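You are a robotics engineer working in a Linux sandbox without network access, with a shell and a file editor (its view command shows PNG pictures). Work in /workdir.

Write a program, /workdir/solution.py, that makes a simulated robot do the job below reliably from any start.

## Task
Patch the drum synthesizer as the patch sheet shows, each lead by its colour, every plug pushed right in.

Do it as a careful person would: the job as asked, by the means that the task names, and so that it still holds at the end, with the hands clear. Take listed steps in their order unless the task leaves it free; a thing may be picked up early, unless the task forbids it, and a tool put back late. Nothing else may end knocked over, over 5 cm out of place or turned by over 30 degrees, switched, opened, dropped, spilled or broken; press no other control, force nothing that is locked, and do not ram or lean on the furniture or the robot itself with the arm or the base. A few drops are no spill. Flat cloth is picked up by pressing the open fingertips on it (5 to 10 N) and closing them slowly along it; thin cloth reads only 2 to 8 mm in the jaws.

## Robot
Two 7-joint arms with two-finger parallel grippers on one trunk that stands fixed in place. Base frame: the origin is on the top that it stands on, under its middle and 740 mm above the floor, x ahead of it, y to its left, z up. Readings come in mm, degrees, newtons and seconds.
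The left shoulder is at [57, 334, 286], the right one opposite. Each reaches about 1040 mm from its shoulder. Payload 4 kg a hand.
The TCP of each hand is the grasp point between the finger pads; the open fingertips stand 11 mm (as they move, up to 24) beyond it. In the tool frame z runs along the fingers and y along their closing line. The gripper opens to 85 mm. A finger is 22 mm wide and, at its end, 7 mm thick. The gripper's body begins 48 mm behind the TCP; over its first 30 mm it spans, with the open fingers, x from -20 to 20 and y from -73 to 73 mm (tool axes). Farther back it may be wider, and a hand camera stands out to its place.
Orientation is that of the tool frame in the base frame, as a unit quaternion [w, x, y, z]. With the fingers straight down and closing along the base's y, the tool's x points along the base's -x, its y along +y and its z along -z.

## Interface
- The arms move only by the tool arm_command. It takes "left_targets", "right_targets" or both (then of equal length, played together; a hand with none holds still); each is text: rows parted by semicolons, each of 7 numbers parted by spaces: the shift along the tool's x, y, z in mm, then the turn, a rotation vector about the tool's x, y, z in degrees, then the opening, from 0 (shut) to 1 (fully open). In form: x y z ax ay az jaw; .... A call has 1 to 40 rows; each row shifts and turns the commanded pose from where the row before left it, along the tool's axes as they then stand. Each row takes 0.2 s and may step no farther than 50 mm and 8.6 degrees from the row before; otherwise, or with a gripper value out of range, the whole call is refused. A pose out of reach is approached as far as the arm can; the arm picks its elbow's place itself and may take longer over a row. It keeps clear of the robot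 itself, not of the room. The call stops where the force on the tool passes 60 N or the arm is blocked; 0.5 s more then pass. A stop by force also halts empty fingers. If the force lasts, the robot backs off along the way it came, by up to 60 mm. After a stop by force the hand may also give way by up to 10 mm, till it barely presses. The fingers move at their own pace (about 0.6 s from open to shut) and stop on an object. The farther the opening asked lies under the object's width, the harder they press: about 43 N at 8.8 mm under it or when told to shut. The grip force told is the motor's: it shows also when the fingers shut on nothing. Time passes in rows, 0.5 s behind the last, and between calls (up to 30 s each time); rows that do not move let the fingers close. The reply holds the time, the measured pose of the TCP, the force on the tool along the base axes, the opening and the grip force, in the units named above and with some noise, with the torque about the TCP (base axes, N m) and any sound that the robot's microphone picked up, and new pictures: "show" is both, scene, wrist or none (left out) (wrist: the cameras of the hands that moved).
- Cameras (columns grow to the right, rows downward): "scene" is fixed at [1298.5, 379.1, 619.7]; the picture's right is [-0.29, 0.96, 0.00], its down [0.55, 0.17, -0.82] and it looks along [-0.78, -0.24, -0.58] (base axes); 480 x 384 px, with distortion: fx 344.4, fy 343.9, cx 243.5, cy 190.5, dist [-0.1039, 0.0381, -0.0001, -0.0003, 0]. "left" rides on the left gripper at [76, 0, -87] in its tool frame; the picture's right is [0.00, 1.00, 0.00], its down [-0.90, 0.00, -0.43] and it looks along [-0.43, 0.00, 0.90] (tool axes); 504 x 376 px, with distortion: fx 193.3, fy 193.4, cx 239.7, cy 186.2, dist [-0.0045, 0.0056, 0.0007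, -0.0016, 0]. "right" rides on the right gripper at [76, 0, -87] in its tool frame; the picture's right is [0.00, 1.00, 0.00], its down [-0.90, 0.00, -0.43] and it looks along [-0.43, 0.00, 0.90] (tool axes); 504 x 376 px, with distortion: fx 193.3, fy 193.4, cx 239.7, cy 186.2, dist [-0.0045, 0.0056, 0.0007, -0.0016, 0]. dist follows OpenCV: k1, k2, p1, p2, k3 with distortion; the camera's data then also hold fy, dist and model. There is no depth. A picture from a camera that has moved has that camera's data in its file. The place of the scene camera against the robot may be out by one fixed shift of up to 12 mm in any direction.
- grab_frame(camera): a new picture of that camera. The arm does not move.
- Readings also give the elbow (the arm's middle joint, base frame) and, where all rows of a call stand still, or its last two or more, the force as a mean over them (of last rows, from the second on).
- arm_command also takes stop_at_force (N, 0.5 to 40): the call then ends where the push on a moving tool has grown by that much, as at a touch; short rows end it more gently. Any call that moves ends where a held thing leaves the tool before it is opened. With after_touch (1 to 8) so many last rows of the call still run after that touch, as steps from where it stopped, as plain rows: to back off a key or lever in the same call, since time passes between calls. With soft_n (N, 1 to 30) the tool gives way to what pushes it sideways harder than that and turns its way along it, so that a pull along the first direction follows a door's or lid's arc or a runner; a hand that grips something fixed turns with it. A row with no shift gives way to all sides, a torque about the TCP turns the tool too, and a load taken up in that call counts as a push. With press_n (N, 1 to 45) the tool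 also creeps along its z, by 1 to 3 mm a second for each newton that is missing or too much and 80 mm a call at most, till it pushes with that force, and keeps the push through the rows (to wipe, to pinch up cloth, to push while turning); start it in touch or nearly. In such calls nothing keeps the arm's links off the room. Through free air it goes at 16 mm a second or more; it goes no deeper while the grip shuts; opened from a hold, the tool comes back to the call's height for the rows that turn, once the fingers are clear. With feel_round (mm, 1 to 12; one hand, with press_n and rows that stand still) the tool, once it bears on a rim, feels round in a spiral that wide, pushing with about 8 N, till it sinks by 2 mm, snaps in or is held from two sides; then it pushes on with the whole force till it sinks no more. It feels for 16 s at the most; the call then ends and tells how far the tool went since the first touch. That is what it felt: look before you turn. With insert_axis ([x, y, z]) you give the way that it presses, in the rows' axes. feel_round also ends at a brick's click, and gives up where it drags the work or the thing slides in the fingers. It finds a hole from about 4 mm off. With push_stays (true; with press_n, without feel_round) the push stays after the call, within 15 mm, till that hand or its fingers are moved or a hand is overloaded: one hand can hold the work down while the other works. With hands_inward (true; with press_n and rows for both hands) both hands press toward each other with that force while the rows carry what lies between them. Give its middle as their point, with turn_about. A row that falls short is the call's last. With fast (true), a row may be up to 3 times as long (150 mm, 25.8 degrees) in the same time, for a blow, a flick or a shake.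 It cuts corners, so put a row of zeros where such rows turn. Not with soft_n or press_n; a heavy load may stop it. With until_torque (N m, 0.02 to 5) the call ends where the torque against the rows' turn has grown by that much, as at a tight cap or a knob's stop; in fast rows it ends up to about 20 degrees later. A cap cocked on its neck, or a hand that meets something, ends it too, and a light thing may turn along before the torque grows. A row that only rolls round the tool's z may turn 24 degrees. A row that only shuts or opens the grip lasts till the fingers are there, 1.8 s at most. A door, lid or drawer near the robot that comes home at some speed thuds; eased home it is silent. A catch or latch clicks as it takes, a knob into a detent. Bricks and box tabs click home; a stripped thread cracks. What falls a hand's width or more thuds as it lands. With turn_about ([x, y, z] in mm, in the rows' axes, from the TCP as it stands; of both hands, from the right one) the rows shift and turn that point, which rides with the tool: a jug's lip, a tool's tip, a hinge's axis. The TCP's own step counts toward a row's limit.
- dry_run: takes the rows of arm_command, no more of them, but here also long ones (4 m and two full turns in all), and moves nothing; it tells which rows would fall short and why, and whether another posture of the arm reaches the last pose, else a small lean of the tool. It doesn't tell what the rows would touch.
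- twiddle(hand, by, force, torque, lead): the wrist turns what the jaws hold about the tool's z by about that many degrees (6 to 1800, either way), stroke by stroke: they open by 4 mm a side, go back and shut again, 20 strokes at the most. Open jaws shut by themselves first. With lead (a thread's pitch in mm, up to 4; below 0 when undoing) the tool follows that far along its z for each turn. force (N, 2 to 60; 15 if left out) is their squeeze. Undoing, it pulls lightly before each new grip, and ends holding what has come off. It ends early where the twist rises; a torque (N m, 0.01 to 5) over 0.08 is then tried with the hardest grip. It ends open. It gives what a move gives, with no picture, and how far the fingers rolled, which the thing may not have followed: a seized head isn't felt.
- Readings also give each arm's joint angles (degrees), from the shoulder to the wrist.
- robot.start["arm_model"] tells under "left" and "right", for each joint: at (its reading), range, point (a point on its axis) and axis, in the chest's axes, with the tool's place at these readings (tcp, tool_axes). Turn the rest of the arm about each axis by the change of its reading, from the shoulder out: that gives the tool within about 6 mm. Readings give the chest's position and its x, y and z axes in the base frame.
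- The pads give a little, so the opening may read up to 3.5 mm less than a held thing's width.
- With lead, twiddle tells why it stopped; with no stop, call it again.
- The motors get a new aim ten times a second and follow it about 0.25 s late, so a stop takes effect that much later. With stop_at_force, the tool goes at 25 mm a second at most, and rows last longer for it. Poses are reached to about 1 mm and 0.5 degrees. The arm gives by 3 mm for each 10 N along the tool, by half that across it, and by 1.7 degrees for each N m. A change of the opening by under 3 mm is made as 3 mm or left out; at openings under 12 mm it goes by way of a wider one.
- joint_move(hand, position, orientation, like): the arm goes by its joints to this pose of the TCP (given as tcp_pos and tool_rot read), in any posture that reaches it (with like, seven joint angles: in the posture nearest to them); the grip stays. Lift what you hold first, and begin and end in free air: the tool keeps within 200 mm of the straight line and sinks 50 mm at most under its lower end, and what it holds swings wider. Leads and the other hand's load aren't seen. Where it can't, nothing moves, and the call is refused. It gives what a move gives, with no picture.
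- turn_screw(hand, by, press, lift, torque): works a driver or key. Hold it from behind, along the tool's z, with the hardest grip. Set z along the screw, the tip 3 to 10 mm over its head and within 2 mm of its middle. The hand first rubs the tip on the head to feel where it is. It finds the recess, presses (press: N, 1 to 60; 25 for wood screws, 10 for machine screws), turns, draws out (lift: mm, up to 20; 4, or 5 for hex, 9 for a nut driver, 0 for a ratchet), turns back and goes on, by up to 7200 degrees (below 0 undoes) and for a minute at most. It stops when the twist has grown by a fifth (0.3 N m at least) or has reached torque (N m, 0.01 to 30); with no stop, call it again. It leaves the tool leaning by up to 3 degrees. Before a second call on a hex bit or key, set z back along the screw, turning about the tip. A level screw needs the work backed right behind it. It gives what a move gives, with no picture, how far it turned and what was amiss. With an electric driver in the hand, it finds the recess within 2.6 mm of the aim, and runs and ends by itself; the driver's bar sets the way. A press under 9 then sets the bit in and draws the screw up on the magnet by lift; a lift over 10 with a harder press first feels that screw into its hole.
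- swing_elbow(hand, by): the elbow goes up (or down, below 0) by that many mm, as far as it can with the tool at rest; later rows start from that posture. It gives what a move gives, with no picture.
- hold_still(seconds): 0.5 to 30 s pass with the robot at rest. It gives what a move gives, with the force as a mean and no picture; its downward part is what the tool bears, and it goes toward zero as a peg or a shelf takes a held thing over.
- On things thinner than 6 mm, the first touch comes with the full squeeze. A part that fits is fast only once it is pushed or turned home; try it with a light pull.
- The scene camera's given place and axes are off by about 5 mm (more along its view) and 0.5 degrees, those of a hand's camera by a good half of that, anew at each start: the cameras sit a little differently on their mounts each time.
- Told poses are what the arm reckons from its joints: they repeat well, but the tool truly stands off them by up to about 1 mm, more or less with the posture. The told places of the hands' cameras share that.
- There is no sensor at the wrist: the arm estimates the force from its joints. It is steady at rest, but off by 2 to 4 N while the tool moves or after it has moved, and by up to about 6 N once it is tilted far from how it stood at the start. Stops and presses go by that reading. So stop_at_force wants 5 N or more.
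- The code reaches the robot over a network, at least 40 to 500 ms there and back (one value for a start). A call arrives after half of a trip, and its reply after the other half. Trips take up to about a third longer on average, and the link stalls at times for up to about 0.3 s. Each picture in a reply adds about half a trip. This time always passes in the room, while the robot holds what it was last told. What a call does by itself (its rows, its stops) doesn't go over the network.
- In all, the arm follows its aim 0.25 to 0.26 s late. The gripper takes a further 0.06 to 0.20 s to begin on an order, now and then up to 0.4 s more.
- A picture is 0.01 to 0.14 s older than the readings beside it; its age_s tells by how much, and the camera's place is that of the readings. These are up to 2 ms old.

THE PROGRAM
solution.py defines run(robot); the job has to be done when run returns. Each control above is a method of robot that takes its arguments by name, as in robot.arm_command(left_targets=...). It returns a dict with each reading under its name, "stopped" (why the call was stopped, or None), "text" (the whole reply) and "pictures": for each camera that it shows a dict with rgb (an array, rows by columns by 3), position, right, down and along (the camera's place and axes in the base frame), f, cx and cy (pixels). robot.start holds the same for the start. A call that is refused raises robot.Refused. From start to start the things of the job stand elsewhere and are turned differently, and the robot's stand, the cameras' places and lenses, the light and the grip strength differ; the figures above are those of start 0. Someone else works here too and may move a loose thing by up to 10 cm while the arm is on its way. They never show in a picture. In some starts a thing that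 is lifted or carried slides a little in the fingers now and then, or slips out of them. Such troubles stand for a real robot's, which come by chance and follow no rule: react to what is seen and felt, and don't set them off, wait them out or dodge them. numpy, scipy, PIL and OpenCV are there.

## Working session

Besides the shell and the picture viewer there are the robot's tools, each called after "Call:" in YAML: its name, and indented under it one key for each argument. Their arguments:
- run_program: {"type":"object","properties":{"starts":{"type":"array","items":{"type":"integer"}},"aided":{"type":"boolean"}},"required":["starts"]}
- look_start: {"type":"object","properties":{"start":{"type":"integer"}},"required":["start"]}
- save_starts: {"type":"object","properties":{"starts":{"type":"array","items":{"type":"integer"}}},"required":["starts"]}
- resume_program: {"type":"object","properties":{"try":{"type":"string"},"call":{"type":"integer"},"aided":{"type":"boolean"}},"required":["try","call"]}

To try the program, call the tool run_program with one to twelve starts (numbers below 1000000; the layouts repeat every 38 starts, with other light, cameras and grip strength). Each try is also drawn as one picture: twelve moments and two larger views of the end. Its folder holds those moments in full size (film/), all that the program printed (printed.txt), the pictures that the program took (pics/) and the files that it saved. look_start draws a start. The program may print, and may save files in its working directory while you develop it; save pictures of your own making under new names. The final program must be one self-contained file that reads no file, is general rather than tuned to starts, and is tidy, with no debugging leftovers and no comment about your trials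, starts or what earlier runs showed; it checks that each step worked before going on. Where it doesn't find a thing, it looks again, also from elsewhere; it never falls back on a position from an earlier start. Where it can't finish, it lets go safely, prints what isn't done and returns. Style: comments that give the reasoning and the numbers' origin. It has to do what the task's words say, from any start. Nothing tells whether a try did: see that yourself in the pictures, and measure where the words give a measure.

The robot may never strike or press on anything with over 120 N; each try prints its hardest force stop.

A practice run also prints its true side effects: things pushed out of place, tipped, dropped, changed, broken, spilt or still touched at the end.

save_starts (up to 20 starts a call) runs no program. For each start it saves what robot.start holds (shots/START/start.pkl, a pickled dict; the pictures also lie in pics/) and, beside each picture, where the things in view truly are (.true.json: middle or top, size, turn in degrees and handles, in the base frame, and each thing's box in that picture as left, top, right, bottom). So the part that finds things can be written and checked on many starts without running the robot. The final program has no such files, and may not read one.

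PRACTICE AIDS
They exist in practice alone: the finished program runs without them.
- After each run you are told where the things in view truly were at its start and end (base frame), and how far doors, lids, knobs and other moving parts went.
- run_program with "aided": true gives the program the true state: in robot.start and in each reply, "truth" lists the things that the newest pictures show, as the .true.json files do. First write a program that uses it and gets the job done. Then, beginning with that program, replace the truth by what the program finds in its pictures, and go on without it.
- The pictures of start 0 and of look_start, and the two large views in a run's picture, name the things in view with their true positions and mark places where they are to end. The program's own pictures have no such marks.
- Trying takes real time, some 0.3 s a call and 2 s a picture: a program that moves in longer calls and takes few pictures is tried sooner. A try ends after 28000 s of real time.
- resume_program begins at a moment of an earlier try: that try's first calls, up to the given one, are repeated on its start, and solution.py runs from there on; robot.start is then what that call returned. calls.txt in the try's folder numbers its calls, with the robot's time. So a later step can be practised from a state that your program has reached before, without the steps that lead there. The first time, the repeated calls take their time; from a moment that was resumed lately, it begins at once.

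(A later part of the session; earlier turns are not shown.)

```bash
cd /workdir; ls; wc -l src/*.py dev/*.py; cat b.sh; cat src/10_core.py src/20_arm.py
```

```text
__pycache__
b.sh
dev
mont.py
pics
runs
shots
solution.py
src
src_old1
start0
t1.py
t2.py
t3.py
t4.py
t5.py
tr.py
v
   218 src/10_core.py
   151 src/20_arm.py
   237 src/30_panel.py
   232 src/40_leads.py
   106 src/50_room.py
   609 src/60_job.py
    47 dev/base0.py
    14 dev/calls.py
    21 dev/down.py
    26 dev/down2.py
    20 dev/e1.py
    32 dev/e2.py
    16 dev/e3.py
    18 dev/e4.py
    25 dev/e5.py
    11 dev/elbow.py
    24 dev/geo.py
    45 dev/h2.py
    21 dev/handpic.py
    22 dev/held.py
     7 dev/lg.py
     2 dev/lim.py
     5 dev/mkstate.py
    33 dev/mock.py
    18 dev/near.py
    28 dev/off.py
   148 dev/old_arm.py
    15 dev/pics.py
    10 dev/pp.py
    52 dev/rec.py
    38 dev/s1.py
    14 dev/show.py
    24 dev/t_held.py
    16 dev/t_lie.py
    21 dev/t_plug.py
    11 dev/t_track.py
    14 dev/why.py
    11 dev/x1.py
  2362 total
#!/bin/bash
# b.sh extra-files...: builds solution.py
cd /workdir; cat src/*.py "$@" > solution.py; python -m py_compile solution.py
"""Patches the drum synthesizer as its patch sheet shows.

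The arm nearer to the synthesizer finds the panel, reads the sheet and then takes
one plug after another from where it lies. Over the jack both hand cameras measure
how the plug sits in the fingers. The pin is felt into the jack and let go, and the
fingertips press the plug home from above, which also tells how deep it sits. A cord
that has got under a plug is combed out. The synthesizer stands loose, so wherever
a cord could catch on the hand, the hand moves by feel.
"""
import contextlib
import copy
import functools
import itertools
from collections import Counter, namedtuple

import cv2
import numpy as np
from scipy.optimize import least_squares, minimize
from scipy.spatial.transform import Rotation

UP = np.array([0.0, 0.0, 1.0])


class Trouble(Exception):
    """A step did not work; the caller may look again and retry."""


class Snag(Trouble):
    """The hand, or the lead in it, was held back on its way."""


# ---------------------------------------------------------------------------
# Geometry. Lengths are in mm and angles in degrees, in the base frame.
# ---------------------------------------------------------------------------

def unit(v):
    return v / np.linalg.norm(v, axis=-1, keepdims=True)


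def heading(yaw):
    return np.array([np.cos(np.radians(yaw)), np.sin(np.radians(yaw)), 0.0])


def yaw_of(v):
    return np.degrees(np.arctan2(v[1], v[0]))


def wrap(angle):
    return (angle + 180.0) % 360.0 - 180.0


def turn(rotvec):
    return cv2.Rodrigues(np.radians(np.asarray(rotvec, float)))[0]


def turn_between(first, second):
    """Rotation vector from one attitude to another, in the axes of the first."""
    return np.degrees(Rotation.from_matrix(first.T @ second).as_rotvec())


def box_distance(points, low, high):
    """Signed distance from a box whose edges run along the points' axes."""
    d = np.maximum(np.subtract(low, points), np.subtract(points, high))
    return np.linalg.norm(np.maximum(d, 0), axis=-1) + np.minimum(d.max(-1), 0)


def segment_distance(points, a, b):
    t = np.clip((points - a) @ (b - a) / ((b - a) @ (b - a)), 0, 1)
    return np.linalg.norm(points - a - t[..., None] * (b - a), axis=-1)


class Pose(namedtuple('Pose', 'p yaw pitch')):
    """A tool pose with a level closing line, which is all that this job needs.

    The hand's camera is on the side that yaw points to. At pitch 0 the fingers
    point down; a positive pitch swings them toward yaw, so the camera is on top.
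    """

    @property
    def R(self):
        c, s = np.cos(np.radians(self.pitch)), np.sin(np.radians(self.pitch))
        h = heading(self.yaw)
        return np.column_stack([h * c + UP * s, (h[1], -h[0], 0.0), h * s - UP * c])

    def moved(self, by):
        return self._replace(p=self.p + by)

    def at_height(self, z):
        return self.moved(UP * (z - self.p[2]))

    def apart(self, other):
        """A distance in which a degree counts as much as it moves the camera."""
        return np.linalg.norm([*(self.p - other.p), 2 * (self.yaw - other.yaw), 2 * (self.pitch - other.pitch)])

    def to_base(self, points):
        return self.p + np.asarray(points, float) @ self.R.T

    @staticmethod
    def placing(tool_point, place, yaw, pitch):
        """The pose that brings a point of the tool to a place."""
        return Pose(place - Pose(np.zeros(3), yaw, pitch).to_base(tool_point), yaw, pitch)


def trace(poses, step=40.0, swing=8.0):
    """Poses along straight legs, without the first, no more than a step apart."""
    out = []
    for a, b in zip(poses, poses[1:]):
        angle = np.hypot(b.yaw - a.yaw, b.pitch - a.pitch)
        n = int(np.ceil(max(np.linalg.norm(b.p - a.p) / step, angle / swing, 1)))
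        out += [Pose(*(x + (y - x) * k / n for x, y in zip(a, b))) for k in range(1, n + 1)]
    return out


# ---------------------------------------------------------------------------
# The hand's shape, in the tool frame, for clearances and for what it hides.
# ---------------------------------------------------------------------------

CAMERA = np.array([76.0, 0.0, -87.0])
HALF_FINGER = 11.0


def fingertip(opening):
    """How far the tips stand beyond the TCP: each swings on a link of 57.5 mm."""
    return np.sqrt(57.5 ** 2 - (opening / 2 - 5.5) ** 2) - 33.0


def hand_parts(opening):
    """The corners of convex parts, measured in pictures of one hand by the other."""
    y, z = opening / 2, fingertip(opening)
    knuckle = np.array([62.0, -87.0]) + np.array([-5.0, 21.0]) * (85 - opening) / 71
    finger = [
        (11, [(y, z), (y + 7, z), (y + 13, z - 9), (y, z - 38), (y + 13, z - 34)]),
        (13, [(y, z - 38), (y + 11, z - 28), (y + 31, z - 47), (y + 2, z - 51)]),
        (11, [(y + 20, z - 52), (y + 31, z - 47), knuckle + (7, 0), knuckle - (10, 10)]),
        (19, [(y + 1, z - 42), (y + 13, z - 42), (21, -80), (6, -80)])]
    parts = [np.array([(sx * half, sy * a, b) for sx in (-1, 1) for a, b in outline])
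             for half, outline in finger for sy in (-1, 1)]
    ring = np.array([heading(a) for a in range(0, 360, 45)])
    parts.append(np.array([(sx * a, sy * b, c) for sx in (-1, 1) for sy in (-1, 1)
                           for a, b, c in ((18, 20, -48), (20, 43, -78), (34, 32, -105))]))
    parts.append(np.vstack([ring * 40 + UP * -105, ring * 45 + UP * -200]))
    parts.append(np.vstack([ring * 45 + UP * -200, ring * 48 + UP * -340]))
    parts.append(np.array(list(itertools.product((35, 77), (-47, 47), (-166, -141)))))
    parts.append(np.array([(a, sy * 15, b) for sy in (-1, 1)
                           for a, b in ((88, -80), (62, -92), (74, -118), (100, -106))]))
    return parts


@functools.lru_cache(None)
def hand_points(opening):
    """Points on the parts' edges and diagonals, closer together than a plug is wide."""
    out = []
    for part in hand_parts(opening):
        for a, b in itertools.combinations(part, 2):
            out.append(np.linspace(a, b, int(np.linalg.norm(b - a) / (6 if a[2] > -150 else 30)) + 2))
    points = np.vstack(out)
    cells = np.round(points / np.clip(np.round(-points[:, 2:] / 12), 2, 14)).astype(int)
    return np.vstack([points[np.unique(cells, axis=0, return_index=True)[1]], *hand_parts(opening)])


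# ---------------------------------------------------------------------------
# Pictures
# ---------------------------------------------------------------------------

class View:
    """A picture with its camera's place, which calibration may correct."""

    def __init__(self, name, picture, gains=1, mount=np.zeros(6)):
        self.name, self.lens, self.mount = name, picture, mount
        self.rgb = np.asarray(picture['rgb'], np.float32) * gains
        self.told = (np.array(picture['position'], float),
                     np.array([picture[k] for k in ('right', 'down', 'along')], float))
        self.correct(0)
        self.seen = np.ones(self.rgb.shape[:2], np.float32)

    def correct(self, error):
        """Applies the mount's error and a further one: a shift and a turn in the camera's axes."""
        (position, axes), error = self.told, self.mount + error
        self.position, self.axes = position + error[:3] @ axes, turn(error[3:]).T @ axes

    def project(self, points):
        c = (np.asarray(points) - self.position) @ self.axes.T
        depth = np.maximum(c[..., 2], 1e-3)
        # Far outside the picture the lens polynomial would fold back into it.
        x, y = np.clip(c[..., 0] / depth, -2, 2), np.clip(c[..., 1] / depth, -2, 2)
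        k1, k2, p1, p2, k3 = self.lens['dist']
        r = x * x + y * y
        gain = 1 + r * (k1 + r * (k2 + r * k3))
        return np.stack([
            self.lens['cx'] + self.lens['f'] * (x * gain + 2 * p1 * x * y + p2 * (r + 2 * x * x)),
            self.lens['cy'] + self.lens['fy'] * (y * gain + 2 * p2 * x * y + p1 * (r + 2 * y * y))], -1)

    def rays(self, pixels):
        lens = self.lens
        matrix = np.array([[lens['f'], 0, lens['cx']], [0, lens['fy'], lens['cy']], [0, 0, 1]])
        xy = cv2.undistortPoints(np.asarray(pixels, float).reshape(-1, 1, 2), matrix,
                                 np.asarray(lens['dist'], float))[:, 0]
        return unit(np.column_stack([xy, np.ones(len(xy))]) @ self.axes)

    def sample(self, image, points):
        """An image's values at a 2-D array of points in the room; 0 outside it."""
        uv = self.project(points).astype(np.float32)
        return cv2.remap(image, uv[..., 0], uv[..., 1], cv2.INTER_LINEAR)

    def hide(self, parts):
        """Marks the pixels behind convex parts as telling nothing."""
        for part in parts:
            a, b = np.triu_indices(len(part), 1)
            points = np.vstack([part[a] + (part[b] - part[a]) * t for t in np.linspace(0, 1, 6)])
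            c = (points - self.position) @ self.axes.T
            points = points[(c[:, 2] > 8) & (np.abs(c[:, :2]).max(1) < 2 * c[:, 2])]
            if len(points) > 2:
                hull = cv2.convexHull(np.round(self.project(points) * 8).astype(np.int32))
                cv2.fillConvexPoly(self.seen, hull, 0.0, shift=3)


def plane_grid(origin, across, down, us, vs):
    return origin + np.asarray(us)[None, :, None] * across + np.asarray(vs)[:, None, None] * down


# ---------------------------------------------------------------------------
# The arms
# ---------------------------------------------------------------------------

FULL_OPENING = 85.0
UPPER_ARM, FOREARM, TOOL_LENGTH = 421.0, 314.0, 310.0       # between the arm model's joints
STILL = np.zeros(6)
TOUCH = 7.0     # N: over the reading's error of 4, under the 10 that drag the synthesizer


class Arm:
    """One arm: its readings, its moves and its camera."""

    def __init__(self, robot, name, readings):
        self.robot, self.name, self.readings = robot, name, readings
        second_joint = robot.start['arm_model'][name]['point'][1]
        self.shoulder = readings['chest position'] + second_joint @ np.array(readings['chest axes'])
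        self.opening = min(self.width, FULL_OPENING)
        self.mount = np.zeros(6)
        self.gains = np.ones(3, np.float32)
        self.heard = ''

    def reading(self, what):
        return np.array(self.readings[f'{self.name}_{what}'], float)

    @property
    def p(self):
        return self.reading('tcp_pos')

    @property
    def R(self):
        return Rotation.from_quat(self.reading('tool_rot'), scalar_first=True).as_matrix()

    @property
    def width(self):
        return float(self.reading('gripper_width'))

    @property
    def force(self):
        return self.reading('force')

    def outward(self, place):
        return yaw_of(place - self.shoulder)

    def unwound(self, pose):
        """The pose with its yaw counted within the last joint's range, whose
        middle lies where the camera is on the side away from the shoulder."""
        outward = self.outward(pose.p)
        return pose._replace(yaw=outward + wrap(pose.yaw - outward))

    @property
    def pose(self):
        R = self.R
        return self.unwound(Pose(self.p, yaw_of(R[:, 1]) + 90, np.degrees(np.arctan2(R[2, 0], -R[2, 2]))))

    def parts(self):
        return [self.p + part @ self.R.T for part in hand_parts(min(self.width, FULL_OPENING))]

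    def forearm(self, pose):
        """Points from the wrist to the elbow, with the elbow as high as it can be."""
        wrist = pose.to_base((0, 0, -TOOL_LENGTH))
        span, axis = np.linalg.norm(wrist - self.shoulder), unit(wrist - self.shoulder)
        along = min((UPPER_ARM ** 2 - FOREARM ** 2 + span ** 2) / (2 * span), UPPER_ARM)
        elbow = self.shoulder + along * axis + np.sqrt(UPPER_ARM ** 2 - along ** 2) * unit(UP - axis * axis[2])
        return np.linspace(wrist, elbow, 12)

    def lift_elbow(self):
        """The arm lets its elbow sink when the hand turns; this brings it back up."""
        lack = self.forearm(self.pose)[-1, 2] - self.reading('elbow')[2]
        if lack > 30:
            with contextlib.suppress(self.robot.Refused):
                self.readings.update(self.robot.swing_elbow(hand=self.name, by=float(lack)))
                note('  elbow', lack, self.forearm(self.pose)[-1, 2] - self.reading('elbow')[2], self.reading('joint angles'))

    def targets(self, rows):
        jaw = self.opening / FULL_OPENING
        return {f'{self.name}_targets': ';'.join(' '.join(f'{v:.3f}' for v in (*row, jaw)) for row in rows)}

    def rows_along(self, poses, step=48.0, swing=8.4):
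        """Rows from here through the poses, a little under the interface's limits."""
        p, R, rows = self.p, self.R, []
        for pose in trace([self.pose, *map(self.unwound, poses)], step, swing):
            shift, rotation = pose.p - p, turn_between(R, pose.R)
            n = int(np.linalg.norm(rotation) / (swing + 0.1)) + 1
            for _ in range(n):
                rows.append(np.r_[shift @ R, rotation] / n)
                R = R @ turn(rotation / n)
            p = pose.p
        return rows

    def reaches(self, *poses):
        """Whether the arm could follow this path from where it is."""
        rows = self.rows_along(poses, step=250.0, swing=25.0)
        return 'fall short' not in self.robot.dry_run(**self.targets(rows[:40]))['text']

    def call(self, rows, **options):
        """Sends rows; tells why the call stopped, if it did."""
        self.heard = ''
        for first in range(0, len(rows), 40):
            self.readings.update(self.robot.arm_command(**self.targets(rows[first:first + 40]), **options))
            lines = self.readings['text'].splitlines()
            self.heard += ' '.join(line for line in lines if line.startswith('heard'))
            why = self.readings['stopped'] or next((line for line in lines if 'out of reach' in line), None)
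            if why:
                return why
        return None

    def go(self, *poses, step=48.0, **options):
        """Moves through poses and comes to rest, or raises why it didn't."""
        why = self.call(self.rows_along(poses, step) + [STILL], **options)
        if why:
            raise Trouble(why)

    def feel(self, *poses, step=10.0):
        """Moves until something holds the hand back; tells whether it got through.

        The reading's own error can stop it too, but not twice at one place.
        """
        ahead, stops = trace([self.pose, *map(self.unwound, poses)], step, 4.0), []
        while why := self.call(self.rows_along(ahead) + [STILL], stop_at_force=TOUCH):
            here = self.pose
            note('  stop', why[17:70], here.p, here.yaw, here.pitch, self.force, 'to', ahead[-1].p)
            if len(stops) == 3 or any(here.apart(stop) < 18 for stop in stops):
                return False
            stops.append(here)
            ahead = ahead[np.argmin([pose.apart(here) for pose in ahead]) + 1:] or ahead[-1:]
        return True

    def set_fingers(self, opening):
        self.opening = opening
        self.call([STILL])

    def unfold(self, pose):
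        """Goes by the joints to a pose, with the elbow up and no joint near its end."""
        outward = self.outward(pose.p)
        like = [-outward, 35, 0, 75, 0, 60, wrap(outward - pose.yaw)]
        try:
            self.readings.update(self.robot.joint_move(
                hand=self.name, position=pose.p.tolist(), like=[float(angle) for angle in like],
                orientation=Rotation.from_matrix(pose.R).as_quat(scalar_first=True).tolist()))
        except self.robot.Refused:
            return False
        return np.linalg.norm(self.p - pose.p) < 10

    def picture(self):
        reply = self.robot.grab_frame(camera=self.name)
        view = View(self.name, reply['pictures'][self.name], self.gains, self.mount)
        view.hide(self.parts())
        return view
```

```bash
cd /workdir; cat src/30_panel.py
```

```text
# ---------------------------------------------------------------------------
# The synthesizer and its patch sheet. Both carry the same drawing; its sizes
# were measured in calibrated pictures. On the drawing u runs to the right and
# v to the front, from the first jack of the first module.
# ---------------------------------------------------------------------------

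JACK_PITCH = np.array([56.0, 46.0])
JACKS = list(itertools.product(range(4), range(4)))     # (module, row)
KNOB_V = -47.0
PANEL_Z = 61.0                                          # a 50 mm case on an 11 mm board
BOARD_Z = 11.0
DRAWING_MIDDLE = np.array([84.0, 48.0])
MODULE_COLOURS = np.array([(238, 220, 178), (172, 190, 190), (235, 186, 146), (186, 196, 138)], np.float32)
MOUNT_ERROR = np.repeat([2.0, 0.3], 3)                  # as the interface tells them
POSTURE_ERROR = np.repeat([0.6, 0.12], 3)
SHEET_SCALE = 1.08
SHEET_LEAN = 30.0
SHEET_EDGES = ((-48.0, -114.0), (378.0, 191.0))         # an A3 page, in mm from its first jack


def drawing(u, v, frame):
    """The panel's coloured modules, jacks and knobs inside a frame of one colour."""
    module = np.clip(np.round(u / JACK_PITCH[0]), 0, 3)
    row = np.clip(np.round(v / JACK_PITCH[1]), 0, 3)
    du = u - module * JACK_PITCH[0]
    image = MODULE_COLOURS[module.astype(int)]
    image[np.hypot(du, v - row * JACK_PITCH[1]) < 5.5] = 70
    image[np.hypot(du, v - KNOB_V) < 10.5] = 50
    off = np.maximum(np.abs(u - DRAWING_MIDDLE[0]) - 112, np.abs(v - DRAWING_MIDDLE[1]) - 116)
    image[off > 0] = 50
    image[off > 6] = frame
    return image, (off < 11).astype(np.float32)


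def tints(rgb):
    """Log brightness and two log colour ratios: a cast only shifts these."""
    r, g, b = np.moveaxis(np.log(rgb + 12.0), -1, 0)
    return np.stack([(r + g + b) / 6, (r - b) * 2, (g - (r + b) / 2) * 4], -1).astype(np.float32)


def likeness(image, template, mask):
    """Normalised correlation of a masked colour template at every place."""
    n = mask.sum()
    template = (template - np.tensordot(mask, template, 2) / n) * mask[..., None]
    power = cv2.matchTemplate((image * image).sum(2), mask, cv2.TM_CCORR)
    for channel in cv2.split(image):
        power -= cv2.matchTemplate(channel, mask, cv2.TM_CCORR) ** 2 / n
    match = cv2.matchTemplate(image, template.astype(np.float32), cv2.TM_CCORR)
    return match / np.sqrt(np.maximum(power, n * 0.02) * (template ** 2).sum())


def peak(scores):
    """The highest value and its column and row, to a fraction of a cell."""
    j, i = np.unravel_index(scores.argmax(), scores.shape)
    place = np.array([i, j], float)
    for k, line in enumerate((scores[j, max(i - 1, 0):i + 2], scores[max(j - 1, 0):j + 2, i])):
        if len(line) == 3:
            place[k] += (line[0] - line[2]) / (2 * (line[0] + line[2] - 2 * line[1]) - 1e-9)
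    return scores[j, i], place


class Panel:
    """Where the synthesizer stands."""

    def __init__(self, origin, yaw):
        self.origin, self.yaw = np.array(origin, float), yaw
        self.right, self.front = heading(yaw), heading(yaw - 90)

    def place(self, u, v, z=None):
        p = self.origin + u * self.right + v * self.front
        return p if z is None else np.array([p[0], p[1], z])

    def jack(self, jack):
        return self.place(*JACK_PITCH * jack)

    def grid(self, us, vs):
        return plane_grid(self.origin, self.right, self.front, us, vs)

    def local(self, points):
        """Points as u, v and the height over the table."""
        return (points - self.origin * (1, 1, 0)) @ np.array([self.right, self.front, UP]).T

    @property
    def middle(self):
        return self.place(*DRAWING_MIDDLE)

    @staticmethod
    def around(middle, yaw):
        return Panel(middle - Panel(np.zeros(3), yaw).middle, yaw)

    def moved(self, shift, swing):
        return Panel.around(self.middle + (*shift, 0), self.yaw + swing)


def search_panel(view, middle, reach, yaws, cell):
    """Looks for the panel in a top view of its plane; gives a score and a Panel."""
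    n = int(175 / cell)
    span = np.arange(-int(reach / cell) - n, int(reach / cell) + n + 1) * cell
    grid = plane_grid(np.array([*middle[:2], PANEL_Z]), heading(0), heading(90), span, span)
    image = tints(view.sample(view.rgb, grid))
    seen = view.sample(view.seen, grid) > 0.5
    if not seen.any():
        return 0.0, None
    image[~seen] = image[seen].mean(0)
    offsets = plane_grid(np.zeros(3), heading(0), heading(90), *[np.arange(-n, n + 1) * cell] * 2)
    best = 0.0, None
    for yaw in yaws:
        right, front = heading(yaw), heading(yaw - 90)
        template, mask = drawing(offsets @ right + DRAWING_MIDDLE[0], offsets @ front + DRAWING_MIDDLE[1], 50)
        score, place = peak(likeness(image, tints(cv2.GaussianBlur(template, (0, 0), 0.8)), mask))
        if score > best[0]:
            best = score, Panel.around(grid[n, n] + (*place * cell, 0), yaw)
    return best


def spot_jacks(view, panel, reach, jacks=JACKS):
    """The pixels of the empty jacks that lie within reach of where they should."""
    cell, half = 0.5, 10.0
    span = np.arange(-half - reach, half + reach + cell / 2, cell)
    grey = view.rgb.mean(2)
    found = {}
    for jack in jacks:
        centre = panel.jack(jack)
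        grid = plane_grid(centre, panel.right, panel.front, span, span)
        n = int(round(reach / cell))
        if view.sample(view.seen, grid[n:-n, n:-n]).min() < 0.5:
            continue
        # A 7 mm hole in a grey 15 mm ring, blurred as the camera's pixels blur it.
        r = np.hypot(*np.meshgrid(span[n:-n], span[n:-n]))
        ring = np.select([r < 3.5, r < 7.5], [0.0, 0.55], 1.0).astype(np.float32)
        pixels = view.project([centre, centre + panel.right, centre + panel.front])
        blur = np.clip(0.8 / cell / np.linalg.norm(pixels[1:] - pixels[0], axis=1), 0.7, 6)
        ring = cv2.GaussianBlur(ring, (0, 0), blur[0], sigmaY=blur[1])
        score, place = peak(cv2.matchTemplate(view.sample(grey, grid), ring, cv2.TM_CCOEFF_NORMED))
        du, dv = place * cell - reach
        if score > 0.85 and max(abs(du), abs(dv)) < reach - cell:
            found[jack] = view.project(centre + du * panel.right + dv * panel.front)
    return found


def jack_misses(view, panel, jacks):
    """In units of the 0.25 pixels to which a jack is found."""
    return (view.project([panel.jack(j) for j in jacks]) - list(jacks.values())).ravel() / 0.25


def adjust(panel, sightings, loose=()):
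    """Fits the panel's pose to the jacks seen in views, and with it the mounts of
    the cameras named as loose.

    Each view may be off a little by itself, since the arm stands off its told
    pose. Gives the panel, the mounts' changes and the rms miss in pixels.
    """
    spread = np.r_[10.0, 10.0, 2.0, np.tile(MOUNT_ERROR, len(loose)), np.tile(POSTURE_ERROR, len(sightings))]

    def unpack(x):
        errors = x[3:].reshape(-1, 6)
        return panel.moved(x[:2], x[2]), dict(zip(loose, errors)), errors[len(loose):]

    def misses(x):
        trial, mounts, postures = unpack(x)
        for (view, _), posture in zip(sightings, postures):
            view.correct(mounts.get(view.name, 0) + posture)
        return np.concatenate([jack_misses(view, trial, jacks) for view, jacks in sightings] + [x / spread])

    x = least_squares(misses, spread * 0, loss='soft_l1').x
    return *unpack(x)[:2], 0.25 * np.sqrt(np.mean(misses(x)[:-len(spread)] ** 2))


def white_balance(views, face):
    """The gains that give the modules on the panel or the sheet their own colours.
    Glare only adds light, so the darker half of the samples is used."""
    steps = np.arange(4)
    grid = face.grid(np.add.outer(steps * JACK_PITCH[0], (-18, 18)).ravel(), steps * JACK_PITCH[1])
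    ratios = np.vstack([(view.sample(view.rgb, grid) / np.repeat(MODULE_COLOURS, 2, 0))
                        [view.sample(view.seen, grid) > 0.5] for view in views])
    if len(ratios) < 8:
        return np.ones(3, np.float32)
    level = ratios.mean(1)
    return (1 / np.median(ratios[level <= np.median(level)], 0)).astype(np.float32)


class Sheet:
    """Where the patch sheet stands: its first jack, its turn and its lean."""

    def __init__(self, origin, yaw, lean):
        self.origin, self.yaw, self.lean = np.array(origin, float), yaw, lean
        self.right = heading(yaw)
        self.down = heading(yaw - 90) * np.sin(np.radians(lean)) - UP * np.cos(np.radians(lean))
        self.normal = np.cross(self.down, self.right)

    def grid(self, us, vs):
        return plane_grid(self.origin, self.right * SHEET_SCALE, self.down * SHEET_SCALE, us, vs)

    @property
    def corners(self):
        return plane_grid(self.origin, self.right, self.down, *zip(*SHEET_EDGES)).reshape(-1, 3)

    def distance(self, points):
        """From the page, and from the stand that fills the wedge behind it."""
        (left, top), (right, bottom) = SHEET_EDGES
        local = (points - self.origin) @ np.array([self.right, self.down, self.normal]).T
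        depth = 5 + np.clip(local[..., 1] - top, 0, None) * np.tan(np.radians(self.lean))
        local[..., 2] = np.where(local[..., 2] < 0, np.minimum(local[..., 2] + depth, 0), local[..., 2])
        return box_distance(local, (left, top, -1), (right, bottom + 20, 1))


def search_sheet(view, panel):
    """Looks for the sheet, which stands on the table behind the synthesizer."""
    cell = 4.0
    us, vs = np.arange(-44, 213, cell), np.arange(-80, 177, cell)
    template, mask = drawing(*np.meshgrid(us, vs), (225, 205, 185))
    template = tints(cv2.GaussianBlur(template, (0, 0), 0.8))
    # The dots, which differ from patch to patch, are left out of the match.
    for jack in JACKS:
        mask[np.hypot(*np.meshgrid(us - jack[0] * JACK_PITCH[0], vs - jack[1] * JACK_PITCH[1])) < 13] = 0
    image = tints(view.rgb)
    best = 0.0, None
    wide, tall = np.arange(-500, 400, cell), np.arange(-120, 217, cell)
    height = SHEET_EDGES[1][1] * np.cos(np.radians(SHEET_LEAN))
    for swing, v in itertools.product(range(-24, 25, 4), range(-400, -150, 15)):
        sheet = Sheet(panel.place(-200, v, height), panel.yaw + swing, SHEET_LEAN)
        score, place = peak(likeness(view.sample(image, sheet.grid(wide, tall)), template, mask))
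        if score > best[0]:
            du, dv = place * cell + (wide[0] - us[0], tall[0] - vs[0])
            best = score, Sheet(sheet.grid([du], [dv])[0, 0], sheet.yaw, sheet.lean)
    if best[1] is None:
        return best

    def unlike(x):
        return -likeness(view.sample(image, Sheet(x[:3], *x[3:]).grid(us, vs)), template, mask)[0, 0]

    x = np.r_[best[1].origin, best[1].yaw, best[1].lean]
    fit = minimize(unlike, x, method='Nelder-Mead', options=dict(
        initial_simplex=np.vstack([x, x + np.diag([6, 6, 6, 3, 3])]), xatol=0.2, fatol=1e-4))
    return -fit.fun, Sheet(fit.x[:3], *fit.x[3:])
```

```bash
cd /workdir; cat src/40_leads.py
```

```text
# ---------------------------------------------------------------------------
# The leads. A plug is a chrome pin, a coloured barrel and a black strain
# relief; sizes and colours were measured in calibrated, balanced pictures.
# ---------------------------------------------------------------------------

PIN, BARREL, RELIEF = 30.0, 28.0, 10.0
PIN_RADIUS, RADIUS, RELIEF_RADIUS = 3.1, 7.0, 4.4
LEAD_COLOURS = {'red': (200, 45, 40), 'blue': (50, 80, 150), 'yellow': (240, 195, 45),
                'green': (55, 125, 55), 'purple': (110, 55, 150), 'white': (235, 228, 212)}
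WOOD, DARK_WOOD, BOARD_COLOUR = (180, 135, 80), (90, 50, 30), (120, 97, 78)


class Plug(namedtuple('Plug', 'middle axis')):
    """The middle of the barrel and the direction of the pin."""

    @property
    def tip(self):
        return self.middle + self.axis * (BARREL / 2 + PIN)

    @property
    def tail(self):
        return self.middle - self.axis * (BARREL / 2 + RELIEF)

    def in_tool(self, p, R):
        return Plug((self.middle - p) @ R, self.axis @ R)

    def in_base(self, p, R):
        return Plug(p + R @ self.middle, R @ self.axis)

    @property
    def lowest(self):
        """The height of the lowest point: of the tip, or of a rim of the barrel."""
        rise = self.axis[..., 2]
        rim = -BARREL / 2 * np.abs(rise) - RADIUS * np.sqrt(1 - rise ** 2)
        return self.middle[..., 2] + np.minimum(rim, (BARREL / 2 + PIN - PIN_RADIUS) * rise - PIN_RADIUS)

    def distance(self, points):
        end = self.axis * (BARREL / 2 - RADIUS / 2)
        return np.minimum(segment_distance(points, self.middle - end, self.middle + end) - RADIUS,
                          segment_distance(points, self.tail, self.tip) - PIN_RADIUS)


def hue(rgb):
    """Two log colour ratios, which shade hardly changes."""
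    return tints(np.asarray(rgb, np.float32))[..., 1:] / np.float32((2, 3))


def ramp(value, none, full):
    return np.clip((value - none) / (full - none), 0, 1)


def colourness(rgb, colour):
    """From 0 to 1, how much nearer each pixel is to a lead's colour than to any other."""
    rivals = [value for name, value in LEAD_COLOURS.items() if name != colour] + [WOOD, DARK_WOOD]
    if colour != 'white':
        rivals += [BOARD_COLOUR, *MODULE_COLOURS]
    hues = hue(rgb)
    own, *others = [np.linalg.norm(hues - hue(value), axis=-1) for value in [LEAD_COLOURS[colour]] + rivals]
    share = ramp(np.min(others, 0) - own, -0.3, 0.3)
    return share * ramp(rgb.mean(-1), 90, 160) if colour == 'white' else share


def darkness(rgb):
    return ramp(rgb.max(-1), 120, 60)


def read_patch(view, sheet):
    """The two jacks of each colour, from the dots on the sheet's drawing."""
    span = np.arange(-7.0, 7.5)
    disc = np.hypot(*np.meshgrid(span, span)) <= 7
    rgb = view.rgb * white_balance([view], sheet)
    patch = {}
    for jack in JACKS:
        grid = sheet.grid(span + jack[0] * JACK_PITCH[0], span + jack[1] * JACK_PITCH[1])
        if view.sample(view.seen, grid).min() < 0.5:
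            raise Trouble('a part of the sheet is hidden')
        # Another lead's line may cross a dot, but covers less than half of it.
        dot = view.sample(rgb, grid)
        share, colour = max((colourness(dot, colour)[disc].mean(), colour) for colour in LEAD_COLOURS)
        if share > (0.7 if colour == 'white' else 0.4):
            patch.setdefault(colour, []).append(jack)
    if not patch or any(len(jacks) != 2 for jacks in patch.values()):
        raise Trouble('the dots on the sheet do not pair up')
    return patch


def plug_layers(view, colour):
    """A picture prepared for plug_evidence: its tints, how much a pixel or one
    beside it has the colour, how dark it is, and whether it is seen."""
    own = cv2.dilate(colourness(view.rgb, colour), np.ones((3, 3)))
    return np.dstack([np.log(view.rgb + 25), view.seen]), np.dstack([own, darkness(view.rgb), view.seen])


def plug_evidence(view, layers, middles, axes):
    """How well a picture bears out each of many plug poses, feature by feature.

    Points just inside and outside the outline should differ, the barrel should
    have its colour and the relief should be dark. Each feature counts above 0
    where it is there, below 0 where it is not, and 0 where it is hidden.
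    """
    sight = middles - view.position
    pixel = np.linalg.norm(sight, axis=1)[:, None, None] / view.lens['f']
    sight = unit(sight)
    side = unit(np.cross(axes, sight))
    ahead = np.cross(sight, side)                       # along the axis as the picture shows it
    near = np.cross(axes, side)

    def at(along, across):
        along, across = (a.ravel()[:, None] for a in np.broadcast_arrays(along, across))
        return middles[:, None] + along * axes[:, None] + across * side[:, None]

    def edge(points, outward, coloured):
        inner, outer = (view.sample(layers[0], points + outward[:, None] * pixel * k) for k in (-0.9, 0.9))
        step = inner[..., :3] - outer[..., :3]
        # A change of colour tells more than one of brightness, which shadows make too.
        step = np.linalg.norm(step - 0.6 * step.mean(-1, keepdims=True), axis=-1)
        weight = 0.25 + 0.75 * view.sample(layers[1], points)[..., 0] if coloured else 1.0
        return np.mean((weight * step / (step + 0.18) - 0.25) * inner[..., 3] * outer[..., 3], 1)

    half, both = BARREL / 2, np.array([[-1.0], [1.0]])
    angles = np.radians(np.linspace(-45, 45, 5))[:, None]
    arc = np.sin(angles) * side[:, None] + np.cos(angles) * near[:, None]
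    features = []
    for sign, neck in ((-1, RELIEF_RADIUS), (1, PIN_RADIUS)):
        # On an end that faces the camera, the colour goes on to the pin or relief.
        rim = np.where(sign * np.sum(axes * sight, 1) < 0, neck, RADIUS)[:, None, None]
        features += [
            edge(at(np.linspace(2 - half, half - 2, 9), sign * RADIUS), sign * side, True),
            edge(at(sign * half, 0) + arc * rim, sign * ahead, True),
            edge(at(half + np.linspace(3, PIN - 4, 9), sign * PIN_RADIUS), sign * side, False)]
    fill = view.sample(layers[1], at(np.linspace(3 - half, half - 3, 6), both * 3.5))
    relief = view.sample(layers[1], at(-half - np.linspace(4, RELIEF - 2, 3), both))
    return np.array(features + [np.mean((fill[..., 0] - 0.6) * fill[..., 2], 1),
                                np.mean((relief[..., 1] - 0.6) * relief[..., 2], 1)])


def fit_plug(views, colour, guess, frame, spread, ground=None):
    """The plug near a guess that the views bear out best, and the evidence in each.

    frame holds three directions: along the guess, and two across it. spread
    tells how far the guess may be off along them (mm), and how far it may point
    off toward the last two (degrees). Ever narrower clouds of poses are tried,
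    each drawn round the best of the one before. Where the height of the ground
    is given, a plug that rests on it is preferred.
    """
    layers = [plug_layers(view, colour) for view in views]
    spread, random = np.array(spread, float), np.random.default_rng(0)

    def plugs(x):
        return guess.middle + x[:, :3] @ frame, unit(guess.axis + np.radians(x[:, 3:]) @ frame[1:])

    def evidence(x):
        return np.array([plug_evidence(view, layer, *plugs(x)) for view, layer in zip(views, layers)])

    mean, cover = np.zeros(5), np.diag(spread ** 2)
    for count in (1500, 600, 400, 300, 300, 200, 200, 200, 200):
        x = random.multivariate_normal(mean, cover, count)
        scores = evidence(x).sum((0, 1)) - 0.02 * np.sum((x / spread) ** 2, 1)
        if ground is not None:
            over = Plug(*plugs(x)).lowest - ground
            scores -= np.maximum(-0.15 * over, 0.04 * np.minimum(over, 8))
        best = x[np.argsort(scores)[-30:]]
        mean, cover = best.mean(0), 1.3 * np.cov(best.T) + 0.1 * cover
    middles, axes = plugs(mean[None])
    return Plug(middles[0], axes[0]), evidence(mean[None])[..., 0]


def convincing(evidence):
    """A plug in clear view scores 2 to 3; a cord, a print or a shadow under 1.2."""
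    return evidence.sum() > 1.3 and evidence[-2] > 0.1


def level_frame(plug):
    """Along a plug, level across it, and up across it."""
    side = unit(np.cross(UP, plug.axis))
    return np.array([plug.axis, side, np.cross(plug.axis, side)])


def locate_plug(views, colour, guess, ground, sideways):
    """A loose plug from two views, where the guess fits the first one to so many mm.

    A single view hardly shows how near a plug is, or how far its cord lifts its tail.
    """
    sight = unit(guess.middle - views[0].position)
    side = unit(np.cross(sight, guess.axis))
    frame = np.array([np.cross(side, sight), side, sight])
    floor = ground(guess.middle)
    plug, _ = fit_plug(views, colour, guess, frame, (sideways, sideways, 10, 2 * sideways, 15), floor)
    plug, evidence = fit_plug(views, colour, plug, frame, (1.5, 1, 3, 3, 6), floor)
    return plug._replace(middle=plug.middle + UP * max(floor - plug.lowest, 0)), evidence


def search_plugs(view, colour, ground):
    """The lying plugs of a colour in one picture, best first.

    A filter shaped like a plug is run over a top view, which is laid on the
    heights that ground gives. Its peaks are then put to the test of fit_plug.
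    """
    cell = 2.0
    span = np.arange(-150, 151) * cell
    grid = plane_grid(view.position * (1, 1, 0), heading(0), heading(90), span, span)
    grid[..., 2] = ground(grid) + RADIUS
    seen = view.sample(view.seen, grid)
    own = view.sample(colourness(view.rgb, colour), grid) * seen
    dark = view.sample(darkness(view.rgb), grid) * seen
    offsets = plane_grid(np.zeros(3), heading(0), heading(90), *[np.arange(-22, 23) * cell] * 2)

    def area(yaw, first, last, inner, outer):
        along, across = offsets @ heading(yaw), np.abs(offsets @ heading(yaw + 90))
        mask = (along >= first) & (along <= last) & (across >= inner) & (across <= outer)
        return mask.astype(np.float32) / mask.sum()

    yaws, half, scores = np.arange(0, 360, 10), BARREL / 2, []
    for yaw in yaws:
        barrel = area(yaw, 2 - half, half - 2, 0, RADIUS - 1.5)
        flanks = area(yaw, -half, half, RADIUS + 2, RADIUS + 7)
        relief = area(yaw, -half - RELIEF + 1, -half - 2, 0, 2.5)
        pin = area(yaw, half + 2, half + 20, 0, 2.5)
        cord = area(yaw, -half - RELIEF - 16, -half - RELIEF - 2, 0, 2)
        scores.append(cv2.filter2D(own, -1, barrel - 0.7 * flanks - 0.3 * relief + 0.3 * cord)
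                      + cv2.filter2D(dark, -1, 0.5 * relief - 0.25 * pin - 0.25 * flanks))
    score, direction = np.max(scores, 0), yaws[np.argmax(scores, 0)]
    peaks = np.argwhere((score == cv2.dilate(score, np.ones((7, 7)))) & (score > 0.7))
    found = []
    for peak_cell in sorted(map(tuple, peaks), key=lambda at: -score[at])[:6]:
        guess = Plug(grid[peak_cell], heading(direction[peak_cell]))
        plug, evidence = fit_plug([view], colour, guess, level_frame(guess), (2, 2, 1.5, 5, 3))
        if convincing(evidence[0]) and all(np.linalg.norm(plug.middle - other.middle) > 10 for _, other in found):
            found.append((evidence.sum(), plug))
    return [plug for _, plug in sorted(found, key=lambda entry: -entry[0])]
```

```bash
cd /workdir; cat src/50_room.py
```

```text
# ---------------------------------------------------------------------------
# What the hand has to keep clear of, and the poses that follow from it
# ---------------------------------------------------------------------------

CASE = ((-40.0, -73.0, 0.0), (208.0, 168.0, PANEL_Z))           # u, v, height
BOARD = ((-373.0, -109.0, -20.0), (225.0, 202.0, BOARD_Z))
KNOBS = ((-12.0, KNOB_V - 12, 0.0), (180.0, KNOB_V + 12, PANEL_Z + 17))
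CORD = 390.0                        # its length between the plugs
GRIP_OPENING = 26.0                 # leaves 6 mm on each side of the barrel
BITE = 6.3                          # how far the fingers reach below a lying plug's axis


class Room:
    """The synthesizer, the sheet, and the plugs as they were last seen."""

    def __init__(self, panel):
        self.panel = panel
        self.board = panel          # the board stays, should the synthesizer shift on it
        self.sheet = None
        self.seated = {}            # jack: the colour of the plug that stands in it
        self.lying = {}             # colour: plugs

    def standing(self, jack):
        return Plug(self.panel.jack(jack) + UP * BARREL / 2, -UP)

    def anchors(self, colour):
        """Where a lead's cord leaves its seated plugs."""
        return [self.standing(jack).tail for jack in self.seated if self.seated[jack] == colour]

    def block(self, box):
        return np.array([self.panel.place(*corner) for corner in itertools.product(*zip(*box))])

    def ground(self, points):
        over = [box_distance(frame.local(points) * (1, 1, 0), *box) <= 0
                for frame, box in ((self.panel, CASE), (self.board, BOARD))]
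        return np.select(over, [PANEL_Z, BOARD_Z], 0.0)

    def gap(self, points, besides=None):
        """The least distance from the points to anything but one plug, less a margin
        for how well its place is known. The fingers may all but touch the ground."""
        if (points[:, 2] < self.ground(points) - 0.5).any():
            return -1.0
        local = self.panel.local(points)
        gaps = [box_distance(local, *KNOBS) - 6, np.linalg.norm(points[:, :2], axis=1) - 90]    # the trunk
        if besides is None or self.ground(besides.middle) < PANEL_Z:
            gaps.append(box_distance(local, *CASE) - 4)
        if self.sheet:
            gaps.append(self.sheet.distance(points) - 25)
        low = points[points[:, 2] < PANEL_Z + 60]
        plugs = [*map(self.standing, self.seated), *itertools.chain(*self.lying.values())]
        if len(low):
            gaps += [plug.distance(low) - 1 for plug in plugs
                     if besides is None or np.linalg.norm(plug.middle - besides.middle) > 12]
        return min(gap.min() for gap in gaps)

    def clearance(self, poses, opening, besides=None):
        return min(self.gap(pose.to_base(hand_points(round(opening))), besides) for pose in poses)

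    def cord_clearance(self, pose):
        """From the cords, which leave the seated plugs straight up for some 40 mm."""
        points = pose.to_base(hand_points(GRIP_OPENING))
        tails = [self.standing(jack).tail for jack in self.seated]
        return min([segment_distance(points, tail, tail + UP * 40).min() for tail in tails] + [15.0])

    def among_loops(self, pose):
        """Whether a finished lead's cord is long enough to pass round a part of the hand."""
        points = pose.to_base(np.vstack(hand_parts(GRIP_OPENING)))
        loops = [ends for ends in map(self.anchors, set(self.seated.values())) if len(ends) == 2]
        return any(np.linalg.norm(points[:, None] - ends, axis=2).sum(1).min() < CORD for ends in loops)


class Grasp(namedtuple('Grasp', 'lean skew flipped')):
    """A way to take a plug by its barrel.

    The hand leans back over the cord, so that it need not lie flat when the
    plug is upright; flipped, it leans over the pin. A skew swings the hand away
    from a wall, and the closing pads then turn the plug into line with them.
    """

    def pose(self, plug):
        sign = -1 if self.flipped else 1
        ahead = sign * plug.axis @ turn(UP * self.skew).T
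        up = level_frame(Plug(plug.middle, ahead))[2]
        # The finger's upper corner stays 6 mm short of the barrel's front.
        back = min(2 * HALF_FINGER * np.cos(np.radians(self.lean)) - BARREL / 2 + 6, HALF_FINGER)
        return Pose.placing((-HALF_FINGER, 0, fingertip(2 * RADIUS)), plug.middle - back * ahead - BITE * up,
                            yaw_of(ahead), self.lean + np.degrees(np.arcsin(ahead[2])))

    def held(self):
        """The plug in the tool frame, once the fingers have shut."""
        plug = Plug(np.zeros(3), heading(0))
        pose = self._replace(skew=0).pose(plug)
        return plug.in_tool(pose.p, pose.R)


def upright(held, tip, yaw):
    """The pose that holds a plug pin down, with its tip at a place."""
    return Pose.placing(held.tip, tip, yaw, np.degrees(np.arctan2(held.axis[2], held.axis[0])) - 90)


def winding(path, anchor):
    """How far a held lead's cord, which starts out behind the hand, ends up wound round it."""
    angles = [yaw_of(anchor - pose.p) - pose.yaw - 180 for pose in trace(path)]
    return abs(np.unwrap([wrap(angles[0]), *angles], period=360)[-1])
```

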